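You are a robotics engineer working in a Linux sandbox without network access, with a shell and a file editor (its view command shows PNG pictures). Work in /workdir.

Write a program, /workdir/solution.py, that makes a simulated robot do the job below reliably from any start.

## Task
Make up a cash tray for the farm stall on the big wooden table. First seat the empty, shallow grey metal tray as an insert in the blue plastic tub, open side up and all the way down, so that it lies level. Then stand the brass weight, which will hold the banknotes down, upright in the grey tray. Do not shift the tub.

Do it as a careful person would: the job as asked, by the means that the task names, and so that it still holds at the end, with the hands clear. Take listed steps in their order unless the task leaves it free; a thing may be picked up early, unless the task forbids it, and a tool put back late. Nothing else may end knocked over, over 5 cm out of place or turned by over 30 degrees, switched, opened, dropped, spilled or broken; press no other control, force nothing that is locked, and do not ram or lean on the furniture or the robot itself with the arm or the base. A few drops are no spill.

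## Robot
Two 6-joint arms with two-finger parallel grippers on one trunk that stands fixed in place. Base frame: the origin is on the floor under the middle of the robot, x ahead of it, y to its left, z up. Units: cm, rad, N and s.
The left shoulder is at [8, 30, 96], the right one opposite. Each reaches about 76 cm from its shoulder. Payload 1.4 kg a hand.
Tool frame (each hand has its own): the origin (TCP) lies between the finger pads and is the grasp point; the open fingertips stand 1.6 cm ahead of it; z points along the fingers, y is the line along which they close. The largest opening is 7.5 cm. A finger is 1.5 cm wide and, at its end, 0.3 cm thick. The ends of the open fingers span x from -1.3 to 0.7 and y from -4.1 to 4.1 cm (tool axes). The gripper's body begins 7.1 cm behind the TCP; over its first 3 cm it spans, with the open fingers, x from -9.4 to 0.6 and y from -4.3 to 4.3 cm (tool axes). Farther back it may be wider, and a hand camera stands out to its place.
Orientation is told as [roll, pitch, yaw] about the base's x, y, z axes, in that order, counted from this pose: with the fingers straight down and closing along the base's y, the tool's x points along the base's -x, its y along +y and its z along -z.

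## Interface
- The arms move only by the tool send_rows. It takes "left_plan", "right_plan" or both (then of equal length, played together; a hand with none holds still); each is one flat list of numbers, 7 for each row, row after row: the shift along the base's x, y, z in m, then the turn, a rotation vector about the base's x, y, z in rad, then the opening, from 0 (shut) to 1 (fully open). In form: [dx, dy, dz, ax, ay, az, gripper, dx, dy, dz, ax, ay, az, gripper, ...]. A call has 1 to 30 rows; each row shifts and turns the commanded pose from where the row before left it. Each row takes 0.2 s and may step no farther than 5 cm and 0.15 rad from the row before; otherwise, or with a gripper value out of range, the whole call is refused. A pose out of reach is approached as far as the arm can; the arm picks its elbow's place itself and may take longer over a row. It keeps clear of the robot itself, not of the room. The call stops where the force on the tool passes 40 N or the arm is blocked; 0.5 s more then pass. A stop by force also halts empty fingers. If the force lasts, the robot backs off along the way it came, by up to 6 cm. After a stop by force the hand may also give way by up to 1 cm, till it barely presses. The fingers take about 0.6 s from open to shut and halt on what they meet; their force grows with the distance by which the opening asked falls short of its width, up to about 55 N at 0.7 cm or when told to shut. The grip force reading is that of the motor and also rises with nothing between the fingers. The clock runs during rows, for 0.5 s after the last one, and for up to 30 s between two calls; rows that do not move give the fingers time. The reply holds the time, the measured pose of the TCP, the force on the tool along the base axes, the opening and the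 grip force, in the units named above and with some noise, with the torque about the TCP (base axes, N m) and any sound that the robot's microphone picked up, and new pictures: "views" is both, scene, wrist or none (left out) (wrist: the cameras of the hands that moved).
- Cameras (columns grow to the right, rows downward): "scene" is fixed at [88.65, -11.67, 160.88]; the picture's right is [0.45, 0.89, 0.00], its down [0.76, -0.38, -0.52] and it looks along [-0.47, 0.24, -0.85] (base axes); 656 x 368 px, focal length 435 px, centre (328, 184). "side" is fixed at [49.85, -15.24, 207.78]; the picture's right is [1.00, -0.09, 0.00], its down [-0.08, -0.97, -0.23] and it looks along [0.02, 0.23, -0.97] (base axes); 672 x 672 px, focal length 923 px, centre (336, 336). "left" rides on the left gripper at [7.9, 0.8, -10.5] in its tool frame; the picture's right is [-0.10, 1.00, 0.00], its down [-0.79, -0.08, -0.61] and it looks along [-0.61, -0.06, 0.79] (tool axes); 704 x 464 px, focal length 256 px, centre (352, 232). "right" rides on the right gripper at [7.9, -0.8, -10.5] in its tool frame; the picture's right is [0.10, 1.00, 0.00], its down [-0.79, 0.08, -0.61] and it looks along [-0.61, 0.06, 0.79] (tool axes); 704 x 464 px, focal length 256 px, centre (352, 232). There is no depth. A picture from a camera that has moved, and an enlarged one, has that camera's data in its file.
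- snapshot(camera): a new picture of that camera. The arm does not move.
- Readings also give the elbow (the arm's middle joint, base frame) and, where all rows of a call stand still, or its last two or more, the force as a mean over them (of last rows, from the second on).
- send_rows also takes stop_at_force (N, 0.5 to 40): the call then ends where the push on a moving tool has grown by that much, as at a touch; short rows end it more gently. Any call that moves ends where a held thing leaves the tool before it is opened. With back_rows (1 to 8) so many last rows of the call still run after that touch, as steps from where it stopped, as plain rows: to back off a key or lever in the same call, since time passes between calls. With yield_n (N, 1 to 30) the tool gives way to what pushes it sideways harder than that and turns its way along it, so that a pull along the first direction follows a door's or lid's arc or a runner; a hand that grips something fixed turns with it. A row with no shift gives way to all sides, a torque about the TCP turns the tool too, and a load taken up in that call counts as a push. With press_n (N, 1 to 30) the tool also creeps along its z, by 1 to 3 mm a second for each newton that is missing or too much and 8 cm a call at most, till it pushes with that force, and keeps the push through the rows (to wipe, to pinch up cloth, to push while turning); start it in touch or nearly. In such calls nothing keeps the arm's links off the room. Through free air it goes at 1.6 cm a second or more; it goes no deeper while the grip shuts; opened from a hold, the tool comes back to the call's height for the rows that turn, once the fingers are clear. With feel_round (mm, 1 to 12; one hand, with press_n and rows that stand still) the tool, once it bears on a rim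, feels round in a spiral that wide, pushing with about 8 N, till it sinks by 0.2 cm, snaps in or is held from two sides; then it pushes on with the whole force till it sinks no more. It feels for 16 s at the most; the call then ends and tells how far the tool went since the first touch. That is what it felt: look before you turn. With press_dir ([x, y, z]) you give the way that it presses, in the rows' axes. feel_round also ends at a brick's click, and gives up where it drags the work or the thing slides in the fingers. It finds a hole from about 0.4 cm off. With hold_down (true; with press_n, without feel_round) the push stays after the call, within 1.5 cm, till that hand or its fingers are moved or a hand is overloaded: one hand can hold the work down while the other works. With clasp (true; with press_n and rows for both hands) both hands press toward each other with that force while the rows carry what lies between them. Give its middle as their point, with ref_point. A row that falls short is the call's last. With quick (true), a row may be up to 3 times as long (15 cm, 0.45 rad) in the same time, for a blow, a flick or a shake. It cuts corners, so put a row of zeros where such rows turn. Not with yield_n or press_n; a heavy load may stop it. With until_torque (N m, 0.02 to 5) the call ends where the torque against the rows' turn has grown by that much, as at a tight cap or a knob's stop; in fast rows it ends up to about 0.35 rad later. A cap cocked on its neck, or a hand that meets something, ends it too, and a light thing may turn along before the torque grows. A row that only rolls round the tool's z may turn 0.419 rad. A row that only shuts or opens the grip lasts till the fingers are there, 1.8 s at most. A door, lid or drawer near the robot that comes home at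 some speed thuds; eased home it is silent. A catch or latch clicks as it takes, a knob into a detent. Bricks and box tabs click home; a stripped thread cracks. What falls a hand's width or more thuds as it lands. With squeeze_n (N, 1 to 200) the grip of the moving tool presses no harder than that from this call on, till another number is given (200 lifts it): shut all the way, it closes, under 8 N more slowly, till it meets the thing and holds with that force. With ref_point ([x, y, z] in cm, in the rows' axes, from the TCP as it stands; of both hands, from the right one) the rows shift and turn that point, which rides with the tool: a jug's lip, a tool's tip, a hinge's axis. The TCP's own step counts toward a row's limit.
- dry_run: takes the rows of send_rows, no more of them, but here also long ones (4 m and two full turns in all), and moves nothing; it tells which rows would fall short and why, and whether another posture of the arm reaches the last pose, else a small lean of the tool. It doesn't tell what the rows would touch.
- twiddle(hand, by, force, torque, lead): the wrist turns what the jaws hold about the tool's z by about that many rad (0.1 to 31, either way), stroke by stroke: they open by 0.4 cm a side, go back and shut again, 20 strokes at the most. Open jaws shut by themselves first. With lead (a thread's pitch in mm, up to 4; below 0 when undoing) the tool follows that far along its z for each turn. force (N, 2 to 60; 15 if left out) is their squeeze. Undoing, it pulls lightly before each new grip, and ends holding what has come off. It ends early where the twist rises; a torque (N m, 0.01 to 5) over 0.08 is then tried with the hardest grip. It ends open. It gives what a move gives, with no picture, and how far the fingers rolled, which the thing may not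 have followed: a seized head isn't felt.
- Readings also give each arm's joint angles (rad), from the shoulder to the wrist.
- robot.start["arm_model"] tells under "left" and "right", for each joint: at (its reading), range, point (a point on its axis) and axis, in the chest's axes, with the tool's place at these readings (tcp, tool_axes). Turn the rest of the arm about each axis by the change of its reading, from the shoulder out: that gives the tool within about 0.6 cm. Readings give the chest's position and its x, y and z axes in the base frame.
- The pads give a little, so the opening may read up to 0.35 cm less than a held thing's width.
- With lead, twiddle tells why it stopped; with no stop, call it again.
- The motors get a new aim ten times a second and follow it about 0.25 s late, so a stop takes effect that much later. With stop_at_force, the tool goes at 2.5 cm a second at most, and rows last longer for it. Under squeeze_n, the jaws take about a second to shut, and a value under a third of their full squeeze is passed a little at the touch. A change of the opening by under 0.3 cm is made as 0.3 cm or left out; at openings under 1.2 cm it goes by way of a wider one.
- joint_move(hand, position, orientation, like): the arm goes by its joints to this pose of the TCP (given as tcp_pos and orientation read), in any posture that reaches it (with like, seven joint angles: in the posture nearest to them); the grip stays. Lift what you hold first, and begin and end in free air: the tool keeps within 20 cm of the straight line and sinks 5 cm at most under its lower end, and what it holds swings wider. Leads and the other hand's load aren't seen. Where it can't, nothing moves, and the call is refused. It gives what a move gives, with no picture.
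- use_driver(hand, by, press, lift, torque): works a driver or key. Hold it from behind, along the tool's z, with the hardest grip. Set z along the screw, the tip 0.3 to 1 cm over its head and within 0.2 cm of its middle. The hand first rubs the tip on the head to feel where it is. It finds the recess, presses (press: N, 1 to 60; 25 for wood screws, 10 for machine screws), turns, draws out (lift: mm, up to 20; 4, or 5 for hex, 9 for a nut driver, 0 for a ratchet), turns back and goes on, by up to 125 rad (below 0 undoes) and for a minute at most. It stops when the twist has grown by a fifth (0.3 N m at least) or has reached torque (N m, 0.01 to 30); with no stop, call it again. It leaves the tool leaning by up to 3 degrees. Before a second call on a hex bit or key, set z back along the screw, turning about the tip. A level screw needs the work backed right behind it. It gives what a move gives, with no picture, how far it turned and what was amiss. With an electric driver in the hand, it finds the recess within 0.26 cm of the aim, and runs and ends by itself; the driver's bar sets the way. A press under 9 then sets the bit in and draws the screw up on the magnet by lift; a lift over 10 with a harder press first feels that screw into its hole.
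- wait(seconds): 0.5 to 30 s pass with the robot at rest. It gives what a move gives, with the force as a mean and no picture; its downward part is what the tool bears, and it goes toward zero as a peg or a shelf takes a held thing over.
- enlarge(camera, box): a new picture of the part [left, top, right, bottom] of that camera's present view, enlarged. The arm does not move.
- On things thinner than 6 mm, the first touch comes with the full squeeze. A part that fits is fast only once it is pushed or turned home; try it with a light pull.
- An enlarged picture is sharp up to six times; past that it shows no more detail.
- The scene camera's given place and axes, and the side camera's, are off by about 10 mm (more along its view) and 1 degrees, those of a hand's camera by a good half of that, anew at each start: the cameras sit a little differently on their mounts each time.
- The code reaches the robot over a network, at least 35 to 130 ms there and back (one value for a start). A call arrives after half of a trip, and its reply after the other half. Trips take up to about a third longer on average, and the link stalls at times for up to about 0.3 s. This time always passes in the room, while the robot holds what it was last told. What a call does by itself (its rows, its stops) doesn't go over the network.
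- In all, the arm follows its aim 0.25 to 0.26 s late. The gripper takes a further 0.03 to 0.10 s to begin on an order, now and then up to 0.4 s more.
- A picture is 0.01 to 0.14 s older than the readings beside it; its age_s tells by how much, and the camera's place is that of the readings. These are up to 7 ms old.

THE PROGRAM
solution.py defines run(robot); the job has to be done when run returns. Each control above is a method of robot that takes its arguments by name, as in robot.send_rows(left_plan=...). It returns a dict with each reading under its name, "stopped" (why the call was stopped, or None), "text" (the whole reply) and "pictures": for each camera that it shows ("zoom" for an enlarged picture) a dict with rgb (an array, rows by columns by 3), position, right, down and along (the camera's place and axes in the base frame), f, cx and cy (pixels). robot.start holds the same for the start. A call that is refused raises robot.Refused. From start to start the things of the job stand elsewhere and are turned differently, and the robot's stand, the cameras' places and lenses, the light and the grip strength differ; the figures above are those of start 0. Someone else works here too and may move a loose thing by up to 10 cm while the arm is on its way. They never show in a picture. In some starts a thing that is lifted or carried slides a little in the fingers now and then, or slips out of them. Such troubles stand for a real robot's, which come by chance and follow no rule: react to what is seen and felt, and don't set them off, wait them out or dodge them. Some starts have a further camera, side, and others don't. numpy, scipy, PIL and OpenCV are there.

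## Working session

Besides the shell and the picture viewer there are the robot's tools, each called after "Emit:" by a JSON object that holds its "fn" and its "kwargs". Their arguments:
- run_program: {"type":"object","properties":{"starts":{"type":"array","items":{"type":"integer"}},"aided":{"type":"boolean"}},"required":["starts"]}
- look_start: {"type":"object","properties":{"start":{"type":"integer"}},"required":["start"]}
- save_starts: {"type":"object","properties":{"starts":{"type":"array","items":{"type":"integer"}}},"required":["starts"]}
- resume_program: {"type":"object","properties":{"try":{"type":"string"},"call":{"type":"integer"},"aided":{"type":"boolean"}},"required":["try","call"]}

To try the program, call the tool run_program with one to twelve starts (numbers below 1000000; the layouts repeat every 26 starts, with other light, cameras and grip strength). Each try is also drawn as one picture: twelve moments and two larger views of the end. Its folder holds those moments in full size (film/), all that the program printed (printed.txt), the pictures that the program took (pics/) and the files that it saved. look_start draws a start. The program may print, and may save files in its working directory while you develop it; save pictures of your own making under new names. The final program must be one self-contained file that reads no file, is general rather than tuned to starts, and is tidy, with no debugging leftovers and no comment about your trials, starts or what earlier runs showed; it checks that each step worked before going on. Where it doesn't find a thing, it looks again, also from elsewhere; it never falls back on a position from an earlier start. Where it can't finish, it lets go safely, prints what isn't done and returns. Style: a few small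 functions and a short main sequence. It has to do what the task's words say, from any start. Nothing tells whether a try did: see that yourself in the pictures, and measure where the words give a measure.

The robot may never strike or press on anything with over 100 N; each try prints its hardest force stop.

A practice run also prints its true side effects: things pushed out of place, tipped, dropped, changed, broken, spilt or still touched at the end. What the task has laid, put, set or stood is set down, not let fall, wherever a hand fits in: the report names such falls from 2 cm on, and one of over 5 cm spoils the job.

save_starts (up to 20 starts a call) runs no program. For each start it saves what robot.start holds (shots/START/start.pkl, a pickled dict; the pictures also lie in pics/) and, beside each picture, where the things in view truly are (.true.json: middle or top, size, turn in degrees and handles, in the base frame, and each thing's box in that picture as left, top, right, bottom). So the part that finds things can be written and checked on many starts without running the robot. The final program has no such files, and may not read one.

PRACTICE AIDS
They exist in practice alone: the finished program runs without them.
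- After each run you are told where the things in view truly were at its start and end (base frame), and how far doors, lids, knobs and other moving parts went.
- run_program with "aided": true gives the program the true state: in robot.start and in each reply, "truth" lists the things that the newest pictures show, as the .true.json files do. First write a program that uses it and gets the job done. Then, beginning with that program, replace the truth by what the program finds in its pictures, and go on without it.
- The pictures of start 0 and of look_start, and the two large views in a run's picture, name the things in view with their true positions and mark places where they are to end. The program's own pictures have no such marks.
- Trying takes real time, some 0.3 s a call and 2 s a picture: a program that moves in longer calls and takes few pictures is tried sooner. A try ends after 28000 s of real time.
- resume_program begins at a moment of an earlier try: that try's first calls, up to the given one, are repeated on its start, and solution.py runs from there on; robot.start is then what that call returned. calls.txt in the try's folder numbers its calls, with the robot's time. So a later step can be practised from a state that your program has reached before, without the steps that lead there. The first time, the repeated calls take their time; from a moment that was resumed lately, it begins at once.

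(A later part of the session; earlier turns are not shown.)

```bash
cd /workdir; ls; ls dev; wc -l dev/*.py; cat dev/core.py
```

```text
dev
lay.py
m.png
m2.png
pics
runs
shots
solution.py
start0
chroma.py
core.py
data.py
err.py
exp_aided.py
fing.py
fing2.py
kin.py
mont.py
mounts.pkl
out.sh
reach.py
reach2.py
shape.pkl
shape.py
shape2.py
showlog.py
t.py
tdet.py
tips.py
vis.py
   12 dev/chroma.py
  704 dev/core.py
   23 dev/data.py
   18 dev/err.py
  121 dev/exp_aided.py
   18 dev/fing.py
   23 dev/fing2.py
   23 dev/kin.py
   13 dev/mont.py
   25 dev/reach.py
   34 dev/reach2.py
   28 dev/shape.py
   28 dev/shape2.py
    6 dev/showlog.py
   12 dev/t.py
   15 dev/tdet.py
   18 dev/tips.py
  256 dev/vis.py
 1377 total
"""Seat the grey tray in the blue tub, then stand the brass weight in the tray.

The things are found by colour and placed exactly by fitting their outlines to edges in the pictures.
The same fit tells where a hand truly is, and what it holds, so each approach is corrected as it goes.
Lengths are in cm, and poses are 4 x 4 matrices in the base frame.
"""
import itertools
from collections import namedtuple

import cv2
import numpy as np
from scipy.spatial.transform import Rotation

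DEG = np.pi / 180
UP = np.array([0.0, 0.0, 1.0])
TABLE = 80.0
CARRY = TABLE + 8.0  # height of a carried thing's foot

# A shape is made of convex parts, each a stack of rounded rectangles: (height, half length, half width, corner radius).
SHAPES = {
    "tub": [[(0.0, 8.3, 5.3, 1.5), (0.4, 8.9, 5.9, 2.1), (5.5, 10.0, 7.0, 2.6)]],
    "tray": [[(0.0, 7.0, 5.0, 0.5), (0.45, 7.3, 5.3, 0.8), (1.85, 7.5, 5.5, 1.2), (2.0, 7.4, 5.4, 1.1)]],
    "weight": [[(0.0, 2.15, 2.15, 2.15), (3.65, 2.15, 2.15, 2.15), (4.3, 0.8, 0.8, 0.8)],
               [(4.9, 0.8, 0.8, 0.8), (5.2, 1.2, 1.2, 1.2), (5.95, 1.05, 1.05, 1.05)]],
}
WALL = 0.25
FLOOR = {"tub": 0.4, "tray": 0.35}
GOES_IN = {"tray": "tub", "weight": "tray"}
# Warmth is log(red / blue); these are the ranges of the things, counted from that of the table's wood.
WARMTH = {"tub": (-9.0, -0.95), "tray": (-0.95, -0.28), "weight": (0.2, 9.0)}

# Cuts through a finger, in the tool frame: (z, least x, greatest x, thickness).
FINGER = [(1.6, -0.8, 0.6, 0.18), (-0.7, -2.6, 0.6, 0.45), (-3.7, -5.0, 0.6, 1.6), (-6.6, -9.4, 0.6, 2.7)]
FULLY_OPEN = 7.5
# Finger openings for coming to a thing on the table, for one in the tub, and the range read while it is held.
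Jaws = namedtuple("Jaws", "wide narrow least most")
JAWS = {"tray": Jaws(3.2, 0.9, 0.1, 0.7), "weight": Jaws(FULLY_OPEN, 5.8, 1.2, 4.8)}

# How far a pose may stray from where it is expected: x, y, z and the turns about them.
FIRM = [1e-3] * 3 + [1e-5] * 3
RESTING = [0.6, 0.6, 0.04, 0.2 * DEG, 0.2 * DEG, 3 * DEG]
LOOSE = [0.6] * 3 + [4 * DEG] * 3
FIXED_CAMERA = [1.2] * 3 + [0.9 * DEG] * 3
HAND_CAMERA = [0.6] * 3 + [0.6 * DEG] * 3
HAND_UNSEEN = [1.2] * 3 + [4 * DEG] * 3
HAND_SEEN = [0.7] * 3 + [2.5 * DEG] * 3


class Trouble(Exception):
    """A step did not work out."""


# ---------------------------------------------------------------- geometry

def frame(position=(0, 0, 0), axes=np.eye(3)):
    pose = np.eye(4)
    pose[:3, :3], pose[:3, 3] = axes, position
    return pose


def turn(rotvec):
    return Rotation.from_rotvec(rotvec).as_matrix()


def tool_axes(yaw, lean, tilt=0.0):
    """Fingers down, leant forward in their own plane, tilted across it, and turned about the vertical."""
    return Rotation.from_euler("ZXY", [yaw, tilt, -lean]).as_matrix() * [-1, 1, -1]


def apply(pose, points):
    return points @ pose[..., :3, :3].swapaxes(-1, -2) + pose[..., None, :3, 3]


def nudged(pose, step):
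    return frame(pose[:3, 3] + step[:3], turn(step[3:]) @ pose[:3, :3])


def gap(pose, origin):
    """The shift and the turn that lead from the origin to the pose."""
    return np.r_[pose[:3, 3] - origin[:3, 3], Rotation.from_matrix(pose[:3, :3] @ origin[:3, :3].T).as_rotvec()]


def raised(pose, height):
    return frame(height * UP) @ pose


def ring(z, a, b, r):
    angle = (np.arange(4)[:, None] * 90 + np.linspace(0, 90, 7)) * DEG
    x = np.array([[1], [-1], [-1], [1]]) * (a - r) + r * np.cos(angle)
    y = np.array([[1], [1], [-1], [-1]]) * (b - r) + r * np.sin(angle)
    return np.c_[x.ravel(), y.ravel(), np.full(x.size, z)]


def box(xs, ys, zs):
    return np.array(list(itertools.product(xs, ys, zs)), float)


def ball(centre, radius):
    return centre + radius * np.r_[np.eye(3), -np.eye(3), box(*[(-0.6, 0.6)] * 3)]


def spread(corners, spacing=0.5):
    """Evenly spaced points on a closed line, and the line's direction at each."""
    corners = np.r_[corners, corners[:1]]
    run = np.r_[0, np.cumsum(np.linalg.norm(np.diff(corners, axis=0), axis=1))]
    places = np.arange(0, run[-1], spacing) + np.array([[-0.1], [0], [0.1]])
    before, points, after = np.stack([np.interp(places % run[-1], run, c) for c in corners.T], -1)
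    return points, after - before


def depth_inside(name, points):
    """How far points, given in a shape's frame, lie inside the outer face of its side wall."""
    heights, *sizes = np.array(SHAPES[name][0]).T
    a, b, r = (np.interp(points[..., 2], heights, size) for size in sizes)
    dx, dy = np.abs(points[..., 0]) - a + r, np.abs(points[..., 1]) - b + r
    return r - np.hypot(np.maximum(dx, 0), np.maximum(dy, 0)) - np.minimum(np.maximum(dx, dy), 0)


def distance_to(thing, points):
    """The distance of points from a thing's walls."""
    points = apply(np.linalg.inv(thing.pose), points)
    depth = depth_inside(thing.name, points)
    beside = np.abs(depth - WALL / 2) - WALL / 2 if thing.name in FLOOR else -depth
    return np.hypot(np.maximum(beside, 0), np.maximum(points[..., 2] - SHAPES[thing.name][-1][-1][0], 0))


def finger_parts(opening):
    return [np.vstack([box((x0, x1), side * (opening / 2 + np.array([0, thick])), [z]) for z, x0, x1, thick in cuts])
            for side in (1, -1) for cuts in zip(FINGER, FINGER[1:])]


def hand_parts(opening):
    return finger_parts(opening) + [box((-9.5, 0.9), (-4.6, 4.6), (-6.6, -9.0))]


def hand_skin(opening):
    """Points on the edges of the fingers, the gripper's body and the camera, in the tool frame."""
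    rim = [(x1, t + opening / 2, z) for z, _, x1, t in FINGER] + [(x0, t + opening / 2, z) for z, x0, _, t in FINGER[::-1]]
    finger = spread(np.array(rim))[0]
    body = spread(np.array([(0.9, 4.6, -6.6), (0.9, -4.6, -6.6), (-9.5, -4.6, -6.6), (-9.5, 4.6, -6.6)]), 1.5)[0]
    return np.r_[finger, finger * [1, -1, 1], body, box(range(8), [0], [-10.8]), ball(np.array([9, 0, -11.3]), 1.7)]


# ---------------------------------------------------------------- seeing

class Belief:
    """A pose that pictures may correct. With a parent, it is expected to move along with that."""

    def __init__(self, pose, sigma, name=None, parts=None):
        self.pose, self.sigma, self.name, self.parent = pose, sigma, name, None
        self.parts = parts or [np.vstack([ring(*cut) for cut in part]) for part in SHAPES.get(name, [])]


def camera_pose(picture):
    axes = np.c_[picture["right"], picture["down"], picture["along"]]
    return frame(picture["position"], Rotation.from_matrix(axes).as_matrix())


class View:
    """A picture, whose camera rides at `mount` on the pose `carrier`."""

    def __init__(self, picture, carrier, mount=np.eye(4)):
        self.carrier, self.mount = carrier, mount
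        self.f, self.centre = picture["f"], np.array([picture["cx"], picture["cy"]]) - 0.5
        light = np.log(cv2.GaussianBlur(picture["rgb"].astype(np.float32), (0, 0), 1.0) + 10)
        self.colour = np.dstack([light[..., 0] - light[..., 2], light[..., 1]])  # warmth, brightness
        self.free = np.zeros(light.shape[:2], np.uint8)
        self.free[3:-3, 3:-3] = 1

    @property
    def camera(self):
        return self.carrier.pose @ self.mount

    def project(self, points):
        local = apply(np.linalg.inv(self.camera), points)
        return self.f * local[..., :2] / np.maximum(local[..., 2:], 0.1) + self.centre, local[..., 2]

    def blank(self, parts, margin):
        """Leave out what these convex parts cover."""
        for part in parts:
            pixels, depth = self.project(part)
            if (depth > 1).sum() > 2:
                hull = cv2.convexHull(pixels[depth > 1].astype(np.int32))
                cv2.fillConvexPoly(self.free, hull, 0)
                cv2.polylines(self.free, [hull], True, 0, int(2 * margin * self.f / max(depth.max(), 10)) + 1)

    def top_view(self, height):
        """Warmth and brightness on GRID at this height, counted from the wood's; NaN where it is not seen."""
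        pixels = self.project(GRID + height * UP)[0]
        colour = np.where(sample(self.free, pixels)[..., None] > 0, sample(self.colour, pixels), np.nan)
        middle = colour[(abs(GRID[..., 0] - 62) < 12) & (abs(GRID[..., 1]) < 45) & ~np.isnan(colour[..., 0])]
        return colour - (np.median(middle, axis=0) if len(middle) else np.nan)


CELL = 0.5
GRID = np.stack(np.meshgrid(np.arange(32, 88, CELL), np.arange(-72, 72, CELL), TABLE, indexing="ij"), -1)[:, :, 0]


def sample(layer, pixels):
    pixels = pixels.astype(np.float32)
    return cv2.remap(layer, pixels[..., 0], pixels[..., 1], cv2.INTER_LINEAR, borderMode=cv2.BORDER_REPLICATE)


def footprint(name, yaw, margin):
    """A thing's outline from above, grown by the margin, in cells of GRID."""
    cells = np.arange(-15, 15.1, CELL)
    points = box(cells, cells, [1.85 if name == "weight" else 9]) @ turn(yaw * UP)
    return (depth_inside(name, points) > -margin).reshape(len(cells), -1).astype(np.float32)


def guesses(view, name, count=3):
    """The poses on the table where a patch of the thing's colour and size stands out most."""
    warmth = view.top_view({"tub": 4.0, "tray": 1.5, "weight": 3.0}[name])[..., 0]
    alike = ((warmth > WARMTH[name][0]) & (warmth < WARMTH[name][1])).astype(np.float32)
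    yaws = [0.0] if name == "weight" else np.arange(0, 180, 7.5) * DEG
    scores = []
    for yaw in yaws:
        inner, outer = footprint(name, yaw, 0), footprint(name, yaw, 2.5) - footprint(name, yaw, 0.7)
        scores.append(cv2.filter2D(alike, -1, inner / inner.sum() - outer / outer.sum(), borderType=cv2.BORDER_CONSTANT))
    scores = np.array(scores)
    for _ in range(count):
        k, i, j = np.unravel_index(scores.argmax(), scores.shape)
        if scores[k, i, j] > 0.3:
            yield frame(GRID[i, j], turn(yaws[k] * UP)), scores[k, i, j]
        scores[:, np.linalg.norm(GRID - GRID[i, j], axis=2) < 5] = 0


def hidden_by(thing, points, eye):
    """Which of the points a thing covers, seen from the eye."""
    points, eye = np.split(apply(np.linalg.inv(thing.pose), np.vstack([points, eye])), [-1])
    top = SHAPES[thing.name][0][-1]
    rays = (eye - points) / np.linalg.norm(eye - points, axis=1, keepdims=True)
    path = points[:, None] + np.arange(0.5, 20, 0.35)[:, None] * rays[:, None]
    near = (np.abs(path - top[0] / 2 * UP) < [top[1] + 1.6, top[2] + 1.6, top[0] / 2]).all(2)
    depth = depth_inside(thing.name, path[near])
    near[near] = (depth > -0.2) & ((depth < 0.4) | (path[near][:, 2] < 0.4))
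    return near.any(1)


def outline(view, thing, others):
    """A thing's visible edge points (in its frame), their normals in the picture, and how much brightness counts."""
    eye, lines, hulls = view.camera[:3, 3], [], []
    for part in thing.parts:
        pixels, depth = view.project(apply(thing.pose, part))
        if (depth > 1).sum() < 4:
            return [], [], []
        part, pixels = part[depth > 1], pixels[depth > 1].astype(np.float32)
        order = cv2.convexHull(pixels, returnPoints=False)[:, 0]
        lines.append(spread(part[order]))
        hulls.append(pixels[order])
    if thing.name in FLOOR:  # the near half of the rim shows against the inside
        z, *sizes = SHAPES[thing.name][0][-1]
        points, ways = spread(ring(z, *np.subtract(sizes, WALL)))
        sight = apply(np.linalg.inv(thing.pose), eye) - points
        near = (np.cross(ways, UP) * sight).sum(1) > 0.3 * np.linalg.norm(ways, axis=1) * np.linalg.norm(sight, axis=1)
        lines.append((points[near], ways[near]))
    source = np.concatenate([np.full(len(line[0]), i) for i, line in enumerate(lines)])
    points, ways = (np.vstack(column) for column in zip(*lines))
    pixels, ahead = view.project(apply(thing.pose, np.array([points, points + ways])))[0]
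    normals = (ahead - pixels)[:, ::-1] * [1, -1] / (np.linalg.norm(ahead - pixels, axis=1, keepdims=True) + 1e-9)
    seen = sample(view.free, pixels[None])[0] > 0
    for i, hull in enumerate(hulls if len(hulls) > 1 else []):
        seen &= (source == i) | [cv2.pointPolygonTest(hull, tuple(p), False) < 0 for p in pixels + 2 * normals]
    for other in others:
        if other is not thing and seen.any():
            seen[seen] = ~hidden_by(other, apply(thing.pose, points[seen]), eye)
    shade = np.where((source < len(hulls)) & (thing.name in SHAPES), 0.12, 0.4)
    return points[seen], normals[seen], shade[seen]


def nearest_edges(view, pixels, normals, shade, reach):
    """For each point, the offset and the clearness (0 to 1) of the best edge within about `reach` pixels."""
    half = int(min(2 * reach.max(), 70)) + 4
    offsets = np.arange(-half, half + 1)
    line = pixels[:, None] + offsets[:, None] * normals[:, None]
    colour = sum(sample(view.colour, line + (normals[:, ::-1] * [k, -k])[:, None]) for k in (-2, 0, 2)) / 3
    step = colour[:, 3:] - colour[:, :-3]
    step = np.hypot(step[..., 0], shade[:, None] * step[..., 1]) * sample(view.free, line)[:, 1:-2]
    before, here, after = step[:, :-2], step[:, 1:-1], step[:, 2:]
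    peak = (here >= before) & (here > after)
    place = offsets[2:-3] + 0.5 + peak * 0.5 * (before - after) / np.minimum(before + after - 2 * here, -1e-6)
    clear = peak * here ** 2 / (here ** 2 + 0.1 ** 2)
    best = np.arange(len(pixels)), (clear * np.exp(-0.5 * (place / reach[:, None]) ** 2)).argmax(1)
    return place[best], clear[best]


def leverage(pose, points, directions):
    """How a small shift and turn of a pose move points that ride on it, along these directions."""
    return np.c_[directions, np.cross(points - pose[:3, 3], directions)]


def edge_terms(view, thing, edges, reach):
    """Least-squares terms that pull an outline onto the picture's edges, and how well each point sits."""
    points, normals, shade = edges
    points = apply(thing.pose, points)
    pixels, depth = view.project(points)
    scale = view.f / np.maximum(depth, 1)
    offset, clear = nearest_edges(view, pixels, normals, shade, np.maximum(reach * scale, 1.5))
    miss = offset / scale
    trust = np.sqrt(clear / (1 + (2 * miss / reach) ** 2)) / np.hypot(0.1 + reach / 2, 1.5 / scale)
    pulls = np.c_[normals, -(normals * (pixels - view.centre)).sum(1) / view.f] @ view.camera[:3, :3].T * trust[:, None]
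    slopes = {thing: leverage(thing.pose, points, pulls), view.carrier: -leverage(view.carrier.pose, points, pulls)}
    return (slopes, miss * trust), clear * np.exp(-0.5 * (miss / np.hypot(0.1, 1 / scale)) ** 2)
< truncated lines 354-468 >
...aise Trouble(f"the {self.name} arm cannot reach the pose")

    def send(self, aims):
        for first in range(0, len(aims), 30):
            rows = []
            for aim in aims[first:first + 30]:
                step, self.aim = gap(aim, self.aim), aim
                rows += [*step[:3] / 100, *step[3:], self.opening / FULLY_OPEN]
            reply = self.robot.send_rows(**{self.name + "_plan": [float(value) for value in rows]})
            self.note(reply)
            if reply["stopped"]:
                self.aim = self.read
            if self.held and (self.width < JAWS[self.held.name].least or "left the tool" in (reply["stopped"] or "")):
                name, self.held = self.held.name, None
                raise Trouble(f"the {name} slipped out of the fingers")
            if reply["stopped"]:
                raise Trouble(reply["stopped"])

    def glide(self, aim, pace):
        """Lead the aim round the arm's base to a new one, by at most `pace` cm a row."""
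        start, end = self.polar(self.aim), self.polar(aim)
        for count in range(1, 200):
            aims = [self.from_polar(*values) for values in np.linspace(start, end, count + 1)[1:]]
            steps = np.array([gap(b, a) for a, b in zip([self.aim] + aims, aims)]).reshape(-1, 2, 3)
            if (np.linalg.norm(steps, axis=2) <= [pace, 0.035 * pace]).all():
                return self.send(aims)
        raise Trouble(f"the {self.name} arm has no smooth way to the pose")

    def move(self, pose, pace=1.0, rounds=3):
        """Bring the true tool pose here. The aim keeps its lead over the reading, which makes up for sag."""
        goal = self.as_read(pose)
        for _ in range(rounds):
            if (np.linalg.norm(gap(goal, self.read).reshape(2, 3), axis=1) < [0.15, 0.6 * DEG]).all():
                break
            swing = turn((self.polar(goal)[0] - self.polar(self.read)[0]) * UP)
            lead = gap(self.aim, self.read).reshape(2, 3) @ swing.T
            self.glide(nudged(goal, np.clip(lead, [[-6], [-0.2]], [[6], [0.2]]).ravel()), pace)

    def grip(self, opening):
        self.opening = opening
        self.send([self.aim] * 2)

    def travel(self, pose):
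        """Move the empty hand to a pose by way of a height that clears the things."""
        for stop in (self.pose, pose):
            if stop[2, 3] < TABLE + 11:
                self.move(raised(stop, TABLE + 11 - stop[2, 3]), 3.5 if stop is pose else 1.5, rounds=1)
        self.move(pose, 3.5, rounds=2)

    def park(self):
        self.travel(frame([22, 43 * self.side, 101], tool_axes(0, 0)))


# ---------------------------------------------------------------- the table and what is on it

class World:
    """The cameras, the arms, and what is known of the things."""

    def __init__(self, robot):
        self.robot, self.things = robot, {}
        self.arms = [Arm(robot, "left"), Arm(robot, "right")]
        self.cameras = {name: Belief(camera_pose(picture), FIRM) for name, picture in robot.start["pictures"].items()
                        if name in ("scene", "side")}

    def fixed_views(self, around=None):
        """New views of the fixed cameras: whole, or enlarged around a point."""
        views = []
        for name, camera in self.cameras.items():
            if around is None:
                view = View(self.robot.snapshot(camera=name)["pictures"][name], camera)
            else:
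                whole = View(self.robot.start["pictures"][name], camera)
                pixels = whole.project(ball(around, 15))[0]
                corners = np.clip([pixels.min(0), pixels.max(0)], 0, whole.free.shape[::-1]).astype(int)
                if (corners[1] - corners[0]).min() < 40:
                    continue
                view = View(self.robot.enlarge(camera=name, box=corners.ravel().tolist())["pictures"]["zoom"], camera)
            view.blank([part for arm in self.arms for part in arm.parts()], 0.8)
            views.append(view)
        return views

    def hand_picture(self, arm):
        picture = self.robot.snapshot(camera=arm.name)["pictures"][arm.name]
        arm.read = camera_pose(picture) @ np.linalg.inv(arm.given_mount)
        return picture

    def hand_view(self, arm):
        view = View(self.hand_picture(arm), Belief(arm.pose, arm.sigma), arm.mount)
        view.blank([apply(arm.pose, part) for part in hand_parts(arm.width)], 0.3)
        return view

    def survey(self, arm, y):
        """Hold the open hand over the table; place its camera by the fingers, and the hand by the known things."""
        arm.opening = FULLY_OPEN
        arm.travel(frame([47, y, TABLE + 16], tool_axes(np.arctan2(y - arm.base[1], 41), 15 * DEG)))
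        view = View(self.hand_picture(arm), Belief(arm.given_mount, HAND_CAMERA))
        view.free[300:] = 0
        fingers = Belief(np.eye(4), FIRM, parts=finger_parts(arm.width))
        if sureness(refine([view], [fingers], 20), fingers, [view]) > 0.65:
            arm.mount = view.carrier.pose
        view, things = self.hand_view(arm), [Belief(thing.pose, FIRM, name) for name, thing in self.things.items()]
        support = refine([view], things, 25)
        if any(sureness(support, thing, [view]) > 0.55 for thing in things if thing.name != "weight"):
            arm.learn(view.carrier.pose)
        return view

    def acquaint(self, arm):
        """Survey with an arm that has not done so yet."""
        for y in (24, 12, 34):
            if arm.mount is arm.given_mount or arm.sigma is HAND_UNSEEN:
                self.survey(arm, y * arm.side)

    def detect(self, name, views):
        """Search the views for a thing that stands on the table."""
        found = []
        for view in views:
            still = Belief(view.carrier.pose, FIRM)
            view.carrier, carrier = still, view.carrier
            for pose, likeness in guesses(view, name):
                thing = Belief(pose, [1, 1, 0.7, DEG, DEG, 5 * DEG], name)
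                sure = sureness(refine([view], [thing], 4), thing, [view])
                if sure > 0.42:
                    found.append((sure + likeness, thing.pose))
            view.carrier = carrier
        if found:
            pose = max(found, key=lambda item: item[0])[1]
            level = frame([*pose[:2, 3], TABLE], turn(np.arctan2(pose[1, 0], pose[0, 0]) * UP))
            self.things[name] = Belief(level, RESTING, name)
        return bool(found)

    def find(self, name):
        """Look for a thing with the fixed cameras, then with the hands' cameras from several places."""
        self.things.pop(name, None)
        if self.detect(name, self.fixed_views()):
            return
        for y, arm in itertools.product((24, 6, 42), self.arms):
            views = [self.survey(arm, y * arm.side)]
            arm.park()
            if self.detect(name, views + self.fixed_views()):
                return
        raise Trouble(f"the {name} is not to be seen")

    def calibrate(self):
        """Make the fixed cameras agree with each other and with things that stand on a level table."""
        things = list(self.things.values())
        views = [view for thing in things for view in self.fixed_views(thing.pose[:3, 3] + 2 * UP)]
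        for camera in self.cameras.values():
            camera.sigma = FIXED_CAMERA
        for thing in things:
            thing.sigma = [2.5, 2.5] + RESTING[2:]
        refine(views, things, 16)
        for belief in things + list(self.cameras.values()):
            belief.sigma = RESTING if belief.name else FIRM

    def look(self, arm, name):
        """Correct a thing, its neighbours and the hand from new pictures; tells whether the thing was there."""
        thing = self.things[name]
        if arm.held:
            thing.pose = arm.pose @ thing.grasp
        views = self.fixed_views(thing.pose[:3, 3] + UP) + [self.hand_view(arm)]
        things = [t for t in self.things.values() if t is thing or t.name == "tub"
                  or np.linalg.norm(gap(t.pose, thing.pose)[:2]) < 25]
        before = {t: t.pose for t in things}
        thing.parent = views[-1].carrier if arm.held else None
        support = refine(views, things, 8)
        if sureness(support, thing, views[-1:]) < 0.55:
            support = refine(views, things, 16)
        seen = sureness(support, thing, views[-1:]) > 0.4
        for t in things:
            if not seen or sureness(support, t, views) < 0.4:
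                t.pose = before[t]
        if seen:
            arm.learn(views[-1].carrier.pose)
            thing.grasp = np.linalg.inv(arm.pose) @ thing.pose
        return seen

    def free_spots(self, name):
        """Poses on bare table, clear of its edge and of the other things, where a thing can be put down."""
        bare = np.zeros(GRID.shape[:2], np.float32)
        for view in self.fixed_views():
            warmth, brightness = np.moveaxis(view.top_view(0), -1, 0)
            bare = np.maximum(bare, cv2.medianBlur(np.float32((abs(warmth) < 0.25) & (brightness > -0.5)), 5))
        for thing in self.things.values():
            depth = depth_inside(thing.name, apply(np.linalg.inv(thing.pose), GRID + (5 if thing.name in FLOOR else 1) * UP))
            bare[depth > -1] = thing.name == name and thing.pose[2, 3] < TABLE + 0.2
        spots = []
        for yaw in [0.0] if name == "weight" else np.arange(0, 180, 20) * DEG:
            blocked = cv2.filter2D(1 - bare, -1, footprint(name, yaw, 1.5))
            near = (blocked < 0.5) & (abs(GRID[..., 1]) < 40) & (GRID[..., 0] < 66)
            spots += [frame(point, turn(yaw * UP)) for point in GRID[::4, ::6][near[::4, ::6]]]
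        return spots

    def in_place(self, name):
        """Whether a thing stands level on the floor of the one that it goes in."""
        holder = self.things[GOES_IN[name]]
        pose = np.linalg.inv(holder.pose) @ self.things[name].pose
        inside = depth_inside(holder.name, apply(pose, ring(*SHAPES[name][0][1]))).min() > -0.3
        return inside and abs(pose[2, 3] - FLOOR[holder.name]) < 0.45 and pose[2, 2] > np.cos(4 * DEG)


# ---------------------------------------------------------------- planning

Grasps = namedtuple("Grasps", "tool ways cost")
Plan = namedtuple("Plan", "arm take rest final")


def tray_grasps():
    """Pinches of a wall. The ways to use one: from either end of the tray, and tipped up about that wall."""
    tool, ways, cost = [], [], []
    for (facing, half), side, lean, along in itertools.product(((0, 7.35), (90 * DEG, 5.35)), (1, -1),
                                                               np.arange(0, 46, 5) * DEG, (0, 2.5)):
        out, yaw = turn(facing * UP)[:, 0], facing - side * 90 * DEG
        height = FLOOR["tray"] + 0.15 + 1.6 * np.cos(lean) + 0.6 * np.sin(lean)
        tool.append(frame(half * out + along * tool_axes(yaw, 0)[:, 0] + height * UP, tool_axes(yaw, lean)))
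        uses = list(itertools.product((0, np.pi), (0, 5, 10)))
        ways.append([frame(axes=turn(end * UP)) @ frame(half * out, turn(np.cross(UP, out) * tip * DEG)) @ frame(-half * out)
                     for end, tip in uses])
        cost.append([(tip / 5) ** 2 + 0.8 * lean ** 2 + 0.3 * along for _, tip in uses])
    return Grasps(*map(np.array, (tool, ways, cost)))


def weight_grasps():
    """Grips round the weight's body. The ways to use one: from any side."""
    grips = list(itertools.product((2.4, 3.0), np.arange(15, 56, 5) * DEG))
    ways = [frame(axes=turn(yaw * UP)) for yaw in np.arange(0, 360, 12) * DEG]
    return Grasps(np.array([frame(height * UP, tool_axes(0, lean)) for height, lean in grips]),
                  np.array([ways] * len(grips)),
                  np.array([[0.8 * (lean - 20 * DEG) ** 2 + height - 2.4] * len(ways) for height, lean in grips]))


GRASPS = {"tray": tray_grasps(), "weight": weight_grasps()}


def opening_at(world, name, pose):
    """The fingers open less inside the tub."""
    tub = world.things["tub"].pose
    inside = depth_inside("tub", apply(np.linalg.inv(tub), pose[:3, 3] + 5 * UP))[0] > 0
    return JAWS[name].narrow if inside else JAWS[name].wide


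def effort(world, arm, name, pose):
    """For each grasp, the least cost of taking or leaving a thing at this pose, and the way to do so."""
    grasps = GRASPS[name]
    tools = pose @ grasps.ways @ grasps.tool[:, None]
    margin = np.minimum(*(arm.margin(arm.as_read(raised(tools, height))) for height in (0, CARRY - pose[2, 3])))
    cost = np.where(margin > 0.4, grasps.cost + 0.3 * np.maximum(4 - margin, 0) ** 2 - 0.03 * np.minimum(margin, 10), np.inf)
    points = apply(tools[margin > 0.4], hand_skin(opening_at(world, name, pose)))
    room = [distance_to(thing, points).min(1) for thing in world.things.values() if thing.name != name]
    room = np.min(room + [points[:, -14:, 2].min(1) - TABLE - 0.5], axis=0)
    cost[margin > 0.4] += np.where(room > 0.15, 0.25 / np.maximum(room, 0.15) ** 2, np.inf)
    return cost.min(1), cost.argmin(1)


def goals(world, name):
    """Where in its holder a thing may end, with a cost for lying off the middle."""
    holder = world.things[GOES_IN[name]]
    if name == "tray":
        places = [(x, 0, 0) for x in (-0.7, 0.7)]
    else:
        places = [(x, y, 0.05 * x * x + 0.2 * y * y) for x in (-3, -1.5, 0, 1.5, 3) for y in (-1.2, 0, 1.2)]
    return [(holder.pose @ frame([x, y, FLOOR[holder.name]]), cost) for x, y, cost in places]


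def plan_move(world, name):
    """The best next move for a thing: straight to its goal, or to a spot where it can be grasped anew."""
    pose, ends = world.things[name].pose, goals(world, name)
    take = {arm: effort(world, arm, name, pose) for arm in world.arms}
    leave = {arm: [effort(world, arm, name, end) for end, _ in ends] for arm in world.arms}
    finish = {arm: np.min([cost + extra for (cost, _), (_, extra) in zip(leave[arm], ends)], axis=0) for arm in world.arms}

    def option(arm, target, leaving, extra, final):
        costs = take[arm][0] + leaving[0] + extra
        grasp, ways = costs.argmin(), GRASPS[name].ways
        tool = ways[grasp, take[arm][1][grasp]] @ GRASPS[name].tool[grasp]
        rest = target @ ways[grasp, leaving[1][grasp]] @ np.linalg.inv(ways[grasp, take[arm][1][grasp] // 1 * 0])
        return costs[grasp], Plan(arm, tool, rest @ GRASPS[name].tool[grasp], final)

    options = [option(arm, end, leaving, extra, True) for arm in world.arms for (end, extra), leaving in zip(ends, leave[arm])]
    if min(cost for cost, _ in options) > min(costs.min() for costs in finish.values()) + 4:
        for spot in world.free_spots(name):
            there = {arm: effort(world, arm, name, spot) for arm in world.arms}
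            onward = min((there[arm][0] + finish[arm]).min() for arm in world.arms)
            options += [option(arm, spot, there[arm], onward + 2.5, False) for arm in world.arms]
    cost, plan = min(options, key=lambda item: item[0])
    if cost == np.inf:
        raise Trouble(f"no grasp brings the {name} to its place")
    return cost, plan
```

```bash
cd /workdir; cat dev/data.py dev/tdet.py dev/mont.py dev/showlog.py dev/kin.py dev/out.sh
```

```text
import sys,pickle,glob,json,time; sys.path.insert(0,'dev')
import core
from core import *
from mont import mont
NAMES={'tray':('nut catch tray',1.0,90),'weight':('500 gram weight',2.95,0),'tub':('blue tray',0.4,0)}
def truth(lst):
    T={t['name']:t for t in lst}; out={}
    for n,(k,h,dy) in NAMES.items():
        if k in T:
            t=T[k]; c=np.array(t.get('centre',t.get('top')))
            out[n]=frame(c-h*UP,turn(UP*DEG*(t['yaw']+dy)))
    return out
class Fake:
    def __init__(s,n):
        s.start=pickle.load(open(f'shots/{n}/start.pkl','rb'))
        s.truth=truth(sum([json.load(open(f))['things'] for f in glob.glob(f'shots/{n}/pics/*.true.json')],[]))
    def snapshot(s,camera): return {'pictures':{camera:s.start['pictures'][camera]}}
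    def enlarge(s,camera,box):
        p=dict(s.start['pictures'][camera]); l,t,r,b=box; k=2
        p['rgb']=cv2.resize(p['rgb'][t:b,l:r],None,fx=k,fy=k,interpolation=cv2.INTER_CUBIC); p['f']*=k; p['cx']=(p['cx']-l)*k; p['cy']=(p['cy']-t)*k
        return {'pictures':{'zoom':p}}
SHOTS=sorted(int(x.split('/')[1]) for x in glob.glob('shots/*'))
def yawerr(A,B): return (np.degrees(np.arctan2(A[1,0],A[0,0])-np.arctan2(B[1,0],B[0,0]))+90)%180-90
from data import *
st={n:[] for n in SHAPES}; fl={n:[] for n in SHAPES}
for s in SHOTS:
    r=Fake(s); w=World(r); views=w.fixed_views()
    for cam,v in zip(w.cameras,views):
        for n in SHAPES:
            ok=False
            for pose,lk in guesses(v,n):
                t=Belief(pose,[1,1,0.7,DEG,DEG,5*DEG],n); su=sureness(refine([v],[t],4),t,[v])
                e=np.linalg.norm(gap(t.pose,r.truth[n])[:2])
                if e<5 and (n=='weight' or abs(yawerr(t.pose,r.truth[n]))<6): ok=True; st[n].append((lk,su,e)); 
                else: fl[n].append((round(float(lk),2),round(float(su),2),s,cam,t.pose[:2,3].round().tolist()))
            if not ok: print('miss',s,cam,n)
for n in SHAPES:
    print(n,np.percentile(st[n],[0,5,50,100],axis=0).round(2).T.tolist()); print('  false',sorted(fl[n],key=lambda x:-x[0]-x[1])[:5])
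import sys
from PIL import Image
def mont(files,out,cols=2,w=None):
    ims=[Image.open(f).convert('RGB') if isinstance(f,str) else (f if isinstance(f,Image.Image) else Image.fromarray(f)) for f in files]
    if w: ims=[i.resize((w,int(i.height*w/i.width)),Image.LANCZOS) for i in ims]
    W=max(i.width for i in ims); rows=[ims[i:i+cols] for i in range(0,len(ims),cols)]
    M=Image.new('RGB',(W*cols,sum(max(i.height for i in r) for r in rows))); y=0
    for r in rows:
        for k,i in enumerate(r): M.paste(i,(k*W,y))
        y+=max(i.height for i in r)
    M.save(out)
if __name__=='__main__':
    mont(sys.argv[4:],sys.argv[1],int(sys.argv[2]),int(sys.argv[3]) or None)
import sys,pickle; sys.path.insert(0,'dev')
from mont import mont
L=pickle.load(open(sys.argv[1]+'/log.pkl','rb'))
tags=sys.argv[3:]
D={t:list(r['pictures'].values())[0]['rgb'] for t,(a,r) in L}
mont([D[t] for t in tags],'m.png',int(sys.argv[2]),600)
import numpy as np
def ik(side,P,R):
    """vectorised; returns margins"""
    W=P+R@np.array([-4.38,0,-16.65])
    d=W-np.array([6,30*side,96.])
    az=np.arctan2(d[...,1],d[...,0]); e=np.stack([np.cos(az),np.sin(az),0*az],-1); n=np.stack([-np.sin(az),np.cos(az),0*az],-1)
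    z=R[...,2]; sn=(z*n).sum(-1); zp=z-sn[...,None]*n; zp/=np.linalg.norm(zp,axis=-1,keepdims=True)
    phi=np.arctan2((zp*e).sum(-1),-zp[...,2])
    Q=d-7.4*zp; r=(Q*e).sum(-1)-2; h=Q[...,2]; D=np.hypot(r,h); L1,L2=26.4,25.22
    al=np.arctan2(r,h)-np.arccos(np.clip((L1**2+D**2-L2**2)/(2*L1*D),-1,1))
    el=np.pi-np.arccos(np.clip((L1**2+L2**2-D**2)/(2*L1*L2),-1,1))
    q4=np.pi-phi-al-el-0.2405
    a5=np.cross(n,zp); x=R[...,0]
    roll=np.arctan2((np.cross(a5,x)*z).sum(-1),(a5*x).sum(-1))
    return dict(az=az,q2=al,q3=el+0.2405,q4=q4,side=np.arcsin(sn),roll=roll,slack=L1+L2-D)
def margin(side,P,R):
    k=ik(side,P,R)
    return np.minimum.reduce([k['slack'],(1.536-k['q4'])*20,(2.059-abs(k['roll']))*20])
def toolR(yaw,lean):
    # yaw: as orientation yaw; lean>0: wrist toward the camera side
    from scipy.spatial.transform import Rotation as Rot
    yaw,lean=np.broadcast_arrays(yaw,lean)
    return Rot.from_euler('xyz',np.stack([0*yaw,-lean,yaw],-1).reshape(-1,3)).as_matrix().reshape(yaw.shape+(3,3))@np.diag([-1.,1,-1])
sed -e "s/'nut catch tray', //; s/'500 gram weight', /W/; s/'plastic tub', /T/" $1/out.txt | grep -E "$2" | cut -c1-130
```

```bash
cd /workdir; sed -n 290,430p dev/core.py
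```

```text
def edge_terms(view, thing, edges, reach):
    """Least-squares terms that pull an outline onto the picture's edges, and how well each point sits."""
    points, normals, shade = edges
    points = apply(thing.pose, points)
    pixels, depth = view.project(points)
    scale = view.f / np.maximum(depth, 1)
    offset, clear = nearest_edges(view, pixels, normals, shade, np.maximum(reach * scale, 1.5))
    miss = offset / scale
    trust = np.sqrt(clear / (1 + (2 * miss / reach) ** 2)) / np.hypot(0.1 + reach / 2, 1.5 / scale)
    pulls = np.c_[normals, -(normals * (pixels - view.centre)).sum(1) / view.f] @ view.camera[:3, :3].T * trust[:, None]
    slopes = {thing: leverage(thing.pose, points, pulls), view.carrier: -leverage(view.carrier.pose, points, pulls)}
    return (slopes, miss * trust), clear * np.exp(-0.5 * (miss / np.hypot(0.1, 1 / scale)) ** 2)


def prior_terms(belief, homes):
    """Least-squares terms that hold a pose near where it is expected."""
    home, trust = homes[belief], np.diag(1 / np.array(belief.sigma))
    slopes = {belief: trust}
    if belief.parent in homes:
        home = belief.parent.pose @ np.linalg.inv(homes[belief.parent]) @ home
        slopes[belief.parent] = -trust @ np.r_[leverage(belief.parent.pose, home[:3, 3], np.eye(3)), np.eye(6)[3:]]
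    return slopes, trust @ gap(home, belief.pose)


def settle(views, things, homes):
    """Move the things and the cameras till the outlines lie on edges; gives a score and each outline's support."""
    for reach in (1.5, 0.9, 0.45, 0.2):
        outlines = {(view, thing): outline(view, thing, things) for view in views for thing in things}
        for _ in range(3):
            found = {key: edge_terms(*key, edges, reach) for key, edges in outlines.items() if len(edges[0])}
            priors = [prior_terms(belief, homes) for belief in homes]
            terms = priors + [term for term, _ in found.values()]
            J = np.vstack([np.hstack([slopes.get(b, np.zeros((len(miss), 6))) for b in homes]) for slopes, miss in terms])
            steps = np.linalg.solve(J.T @ J, J.T @ np.concatenate([miss for _, miss in terms]))
            for belief, step in zip(homes, steps.reshape(-1, 6)):
                belief.pose = nudged(belief.pose, step)
    support = {key: sits for key, (_, sits) in found.items()}
    return sum((sits - 0.3).sum() for sits in support.values()) - sum(miss @ miss for _, miss in priors), support


def refine(views, things, tries):
    """Settle several times, each time with another pose shaken, and keep the best outcome."""
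    homes = {belief: belief.pose for belief in [view.carrier for view in views] + things}
    shaky = itertools.cycle([belief for belief in homes if belief.sigma is not FIRM])
    noise, best = np.random.default_rng(0), (-np.inf, {}, homes)
    for _ in range(tries):
        score, support = settle(views, things, homes)
        if score > best[0]:
            best = score, support, {belief: belief.pose for belief in homes}
        shaken = next(shaky)
        move = nudged(homes[shaken], noise.normal(size=6) * shaken.sigma) @ np.linalg.inv(best[2][shaken])
        for belief, pose in best[2].items():
            belief.pose = move @ pose if shaken in (belief, belief.parent) else pose
    for belief, pose in best[2].items():
        belief.pose = pose
    return best[1]


def sureness(support, thing, views):
    """The share of a thing's outline that lies on edges, in the view that shows it best."""
    return max([support[v, thing].sum() / (len(support[v, thing]) + 4) for v in views if (v, thing) in support] + [0])


# ---------------------------------------------------------------- arms

class Arm:
    """One arm. It tracks its commanded pose (aim), its read pose, and how the true pose differs from that."""

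    def __init__(self, robot, name):
        self.robot, self.name = robot, name
        self.base = np.add(robot.start["chest position"], robot.start["arm_model"][name]["point"][0]) * [1, 1, 0]
        self.base[2] = robot.start["chest position"][2]
        self.side = np.sign(self.base[1])
        self.note(robot.start)
        self.aim, self.opening, self.held = self.read, FULLY_OPEN, None
        self.shift, self.twist, self.sigma = np.eye(4), np.eye(4), HAND_UNSEEN
        self.mount = self.given_mount = np.linalg.inv(self.read) @ camera_pose(robot.start["pictures"][name])

    def note(self, reply):
        axes = Rotation.from_euler("xyz", reply[self.name + "_orientation"]).as_matrix() @ tool_axes(0, 0)
        self.read = frame(reply[self.name + "_tcp_pos"], axes)
        self.width, self.elbow = reply[self.name + "_opening"], np.array(reply[self.name + "_elbow"])

    @property
    def pose(self):
        return self.shift @ self.read @ self.twist

    def as_read(self, pose):
        return np.linalg.inv(self.shift) @ pose @ self.twist.T

    def learn(self, true_pose):
        self.shift = frame(true_pose[:3, 3] - self.read[:3, 3])
        self.twist, self.sigma = frame(axes=self.read[:3, :3].T @ true_pose[:3, :3]), HAND_SEEN

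    def parts(self):
        """Convex parts that cover the hand and the forearm, in the base frame."""
        wrist = [ball(np.array([-4.4, 0, z]), radius) for z, radius in ((-10, 3.5), (-17, 6), (-24, 6))]
        camera = np.r_[ball(np.array([9, 0, -11.3]), 2), ball(np.array([-1, 0, -11.3]), 1)]
        parts = [apply(self.pose, part) for part in hand_parts(self.width) + [np.vstack(wrist), camera]]
        return parts + [np.r_[apply(self.pose, wrist[-1]), ball(self.elbow, 5)]]

    def margin(self, poses):
        """By about how many cm read poses lie inside the arm's reach and the range of its wrist."""
        upper, fore, x, z = 26.4, 25.2, poses[..., :3, 0], poses[..., :3, 2]
        wrist = poses[..., :3, 3] - 4.4 * x - 16.65 * z - self.base
        out = wrist * [1, 1, 0] / np.linalg.norm(wrist[..., :2], axis=-1, keepdims=True)
        pitch = np.arctan2((z * out).sum(-1), -z[..., 2])
        r, h = (wrist * out).sum(-1) - 2 - 7.4 * np.sin(pitch), wrist[..., 2] + 7.4 * np.cos(pitch)
        span = np.hypot(r, h)
        slope = np.arctan2(r, h) + np.arccos(np.clip((fore ** 2 + span ** 2 - upper ** 2) / (2 * fore * span), -1, 1))
        roll = np.arccos(np.clip(-(x * (out * np.cos(pitch)[..., None] + UP * np.sin(pitch)[..., None])).sum(-1), -1, 1))
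        return np.minimum.reduce([upper + fore - span, 20 * (slope + pitch - 1.365), 20 * (2.06 - roll)])

    def polar(self, pose):
        """A pose as bearing, radius and height from the arm's base, yaw from that bearing, lean and tilt."""
        x, y, z = pose[:3, 3] - self.base
        bearing = np.arctan2(y, x)
        yaw, tilt, pitch = Rotation.from_matrix(turn(-bearing * UP) @ pose[:3, :3] * [-1, 1, -1]).as_euler("ZXY")
        return np.array([bearing, np.hypot(x, y), z, yaw, -pitch, tilt])

    def from_polar(self, bearing, radius, z, yaw, lean, tilt):
        """The inverse of polar, drawn in toward the base as far as reach demands."""
        for r in np.arange(radius, radius - 12, -0.25):
            pose = frame(self.base + [r * np.cos(bearing), r * np.sin(bearing), z], tool_axes(bearing + yaw, lean, tilt))
            if self.margin(pose) > 0.2:
                return pose
        raise Trouble(f"the {self.name} arm cannot reach the pose")

    def send(self, aims):
        for first in range(0, len(aims), 30):
            rows = []
            for aim in aims[first:first + 30]:
                step, self.aim = gap(aim, self.aim), aim
                rows += [*step[:3] / 100, *step[3:], self.opening / FULLY_OPEN]
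            reply = self.robot.send_rows(**{self.name + "_plan": [float(value) for value in rows]})
            self.note(reply)
            if reply["stopped"]:
                self.aim = self.read
            if self.held and (self.width < JAWS[self.held.name].least or "left the tool" in (reply["stopped"] or "")):
```

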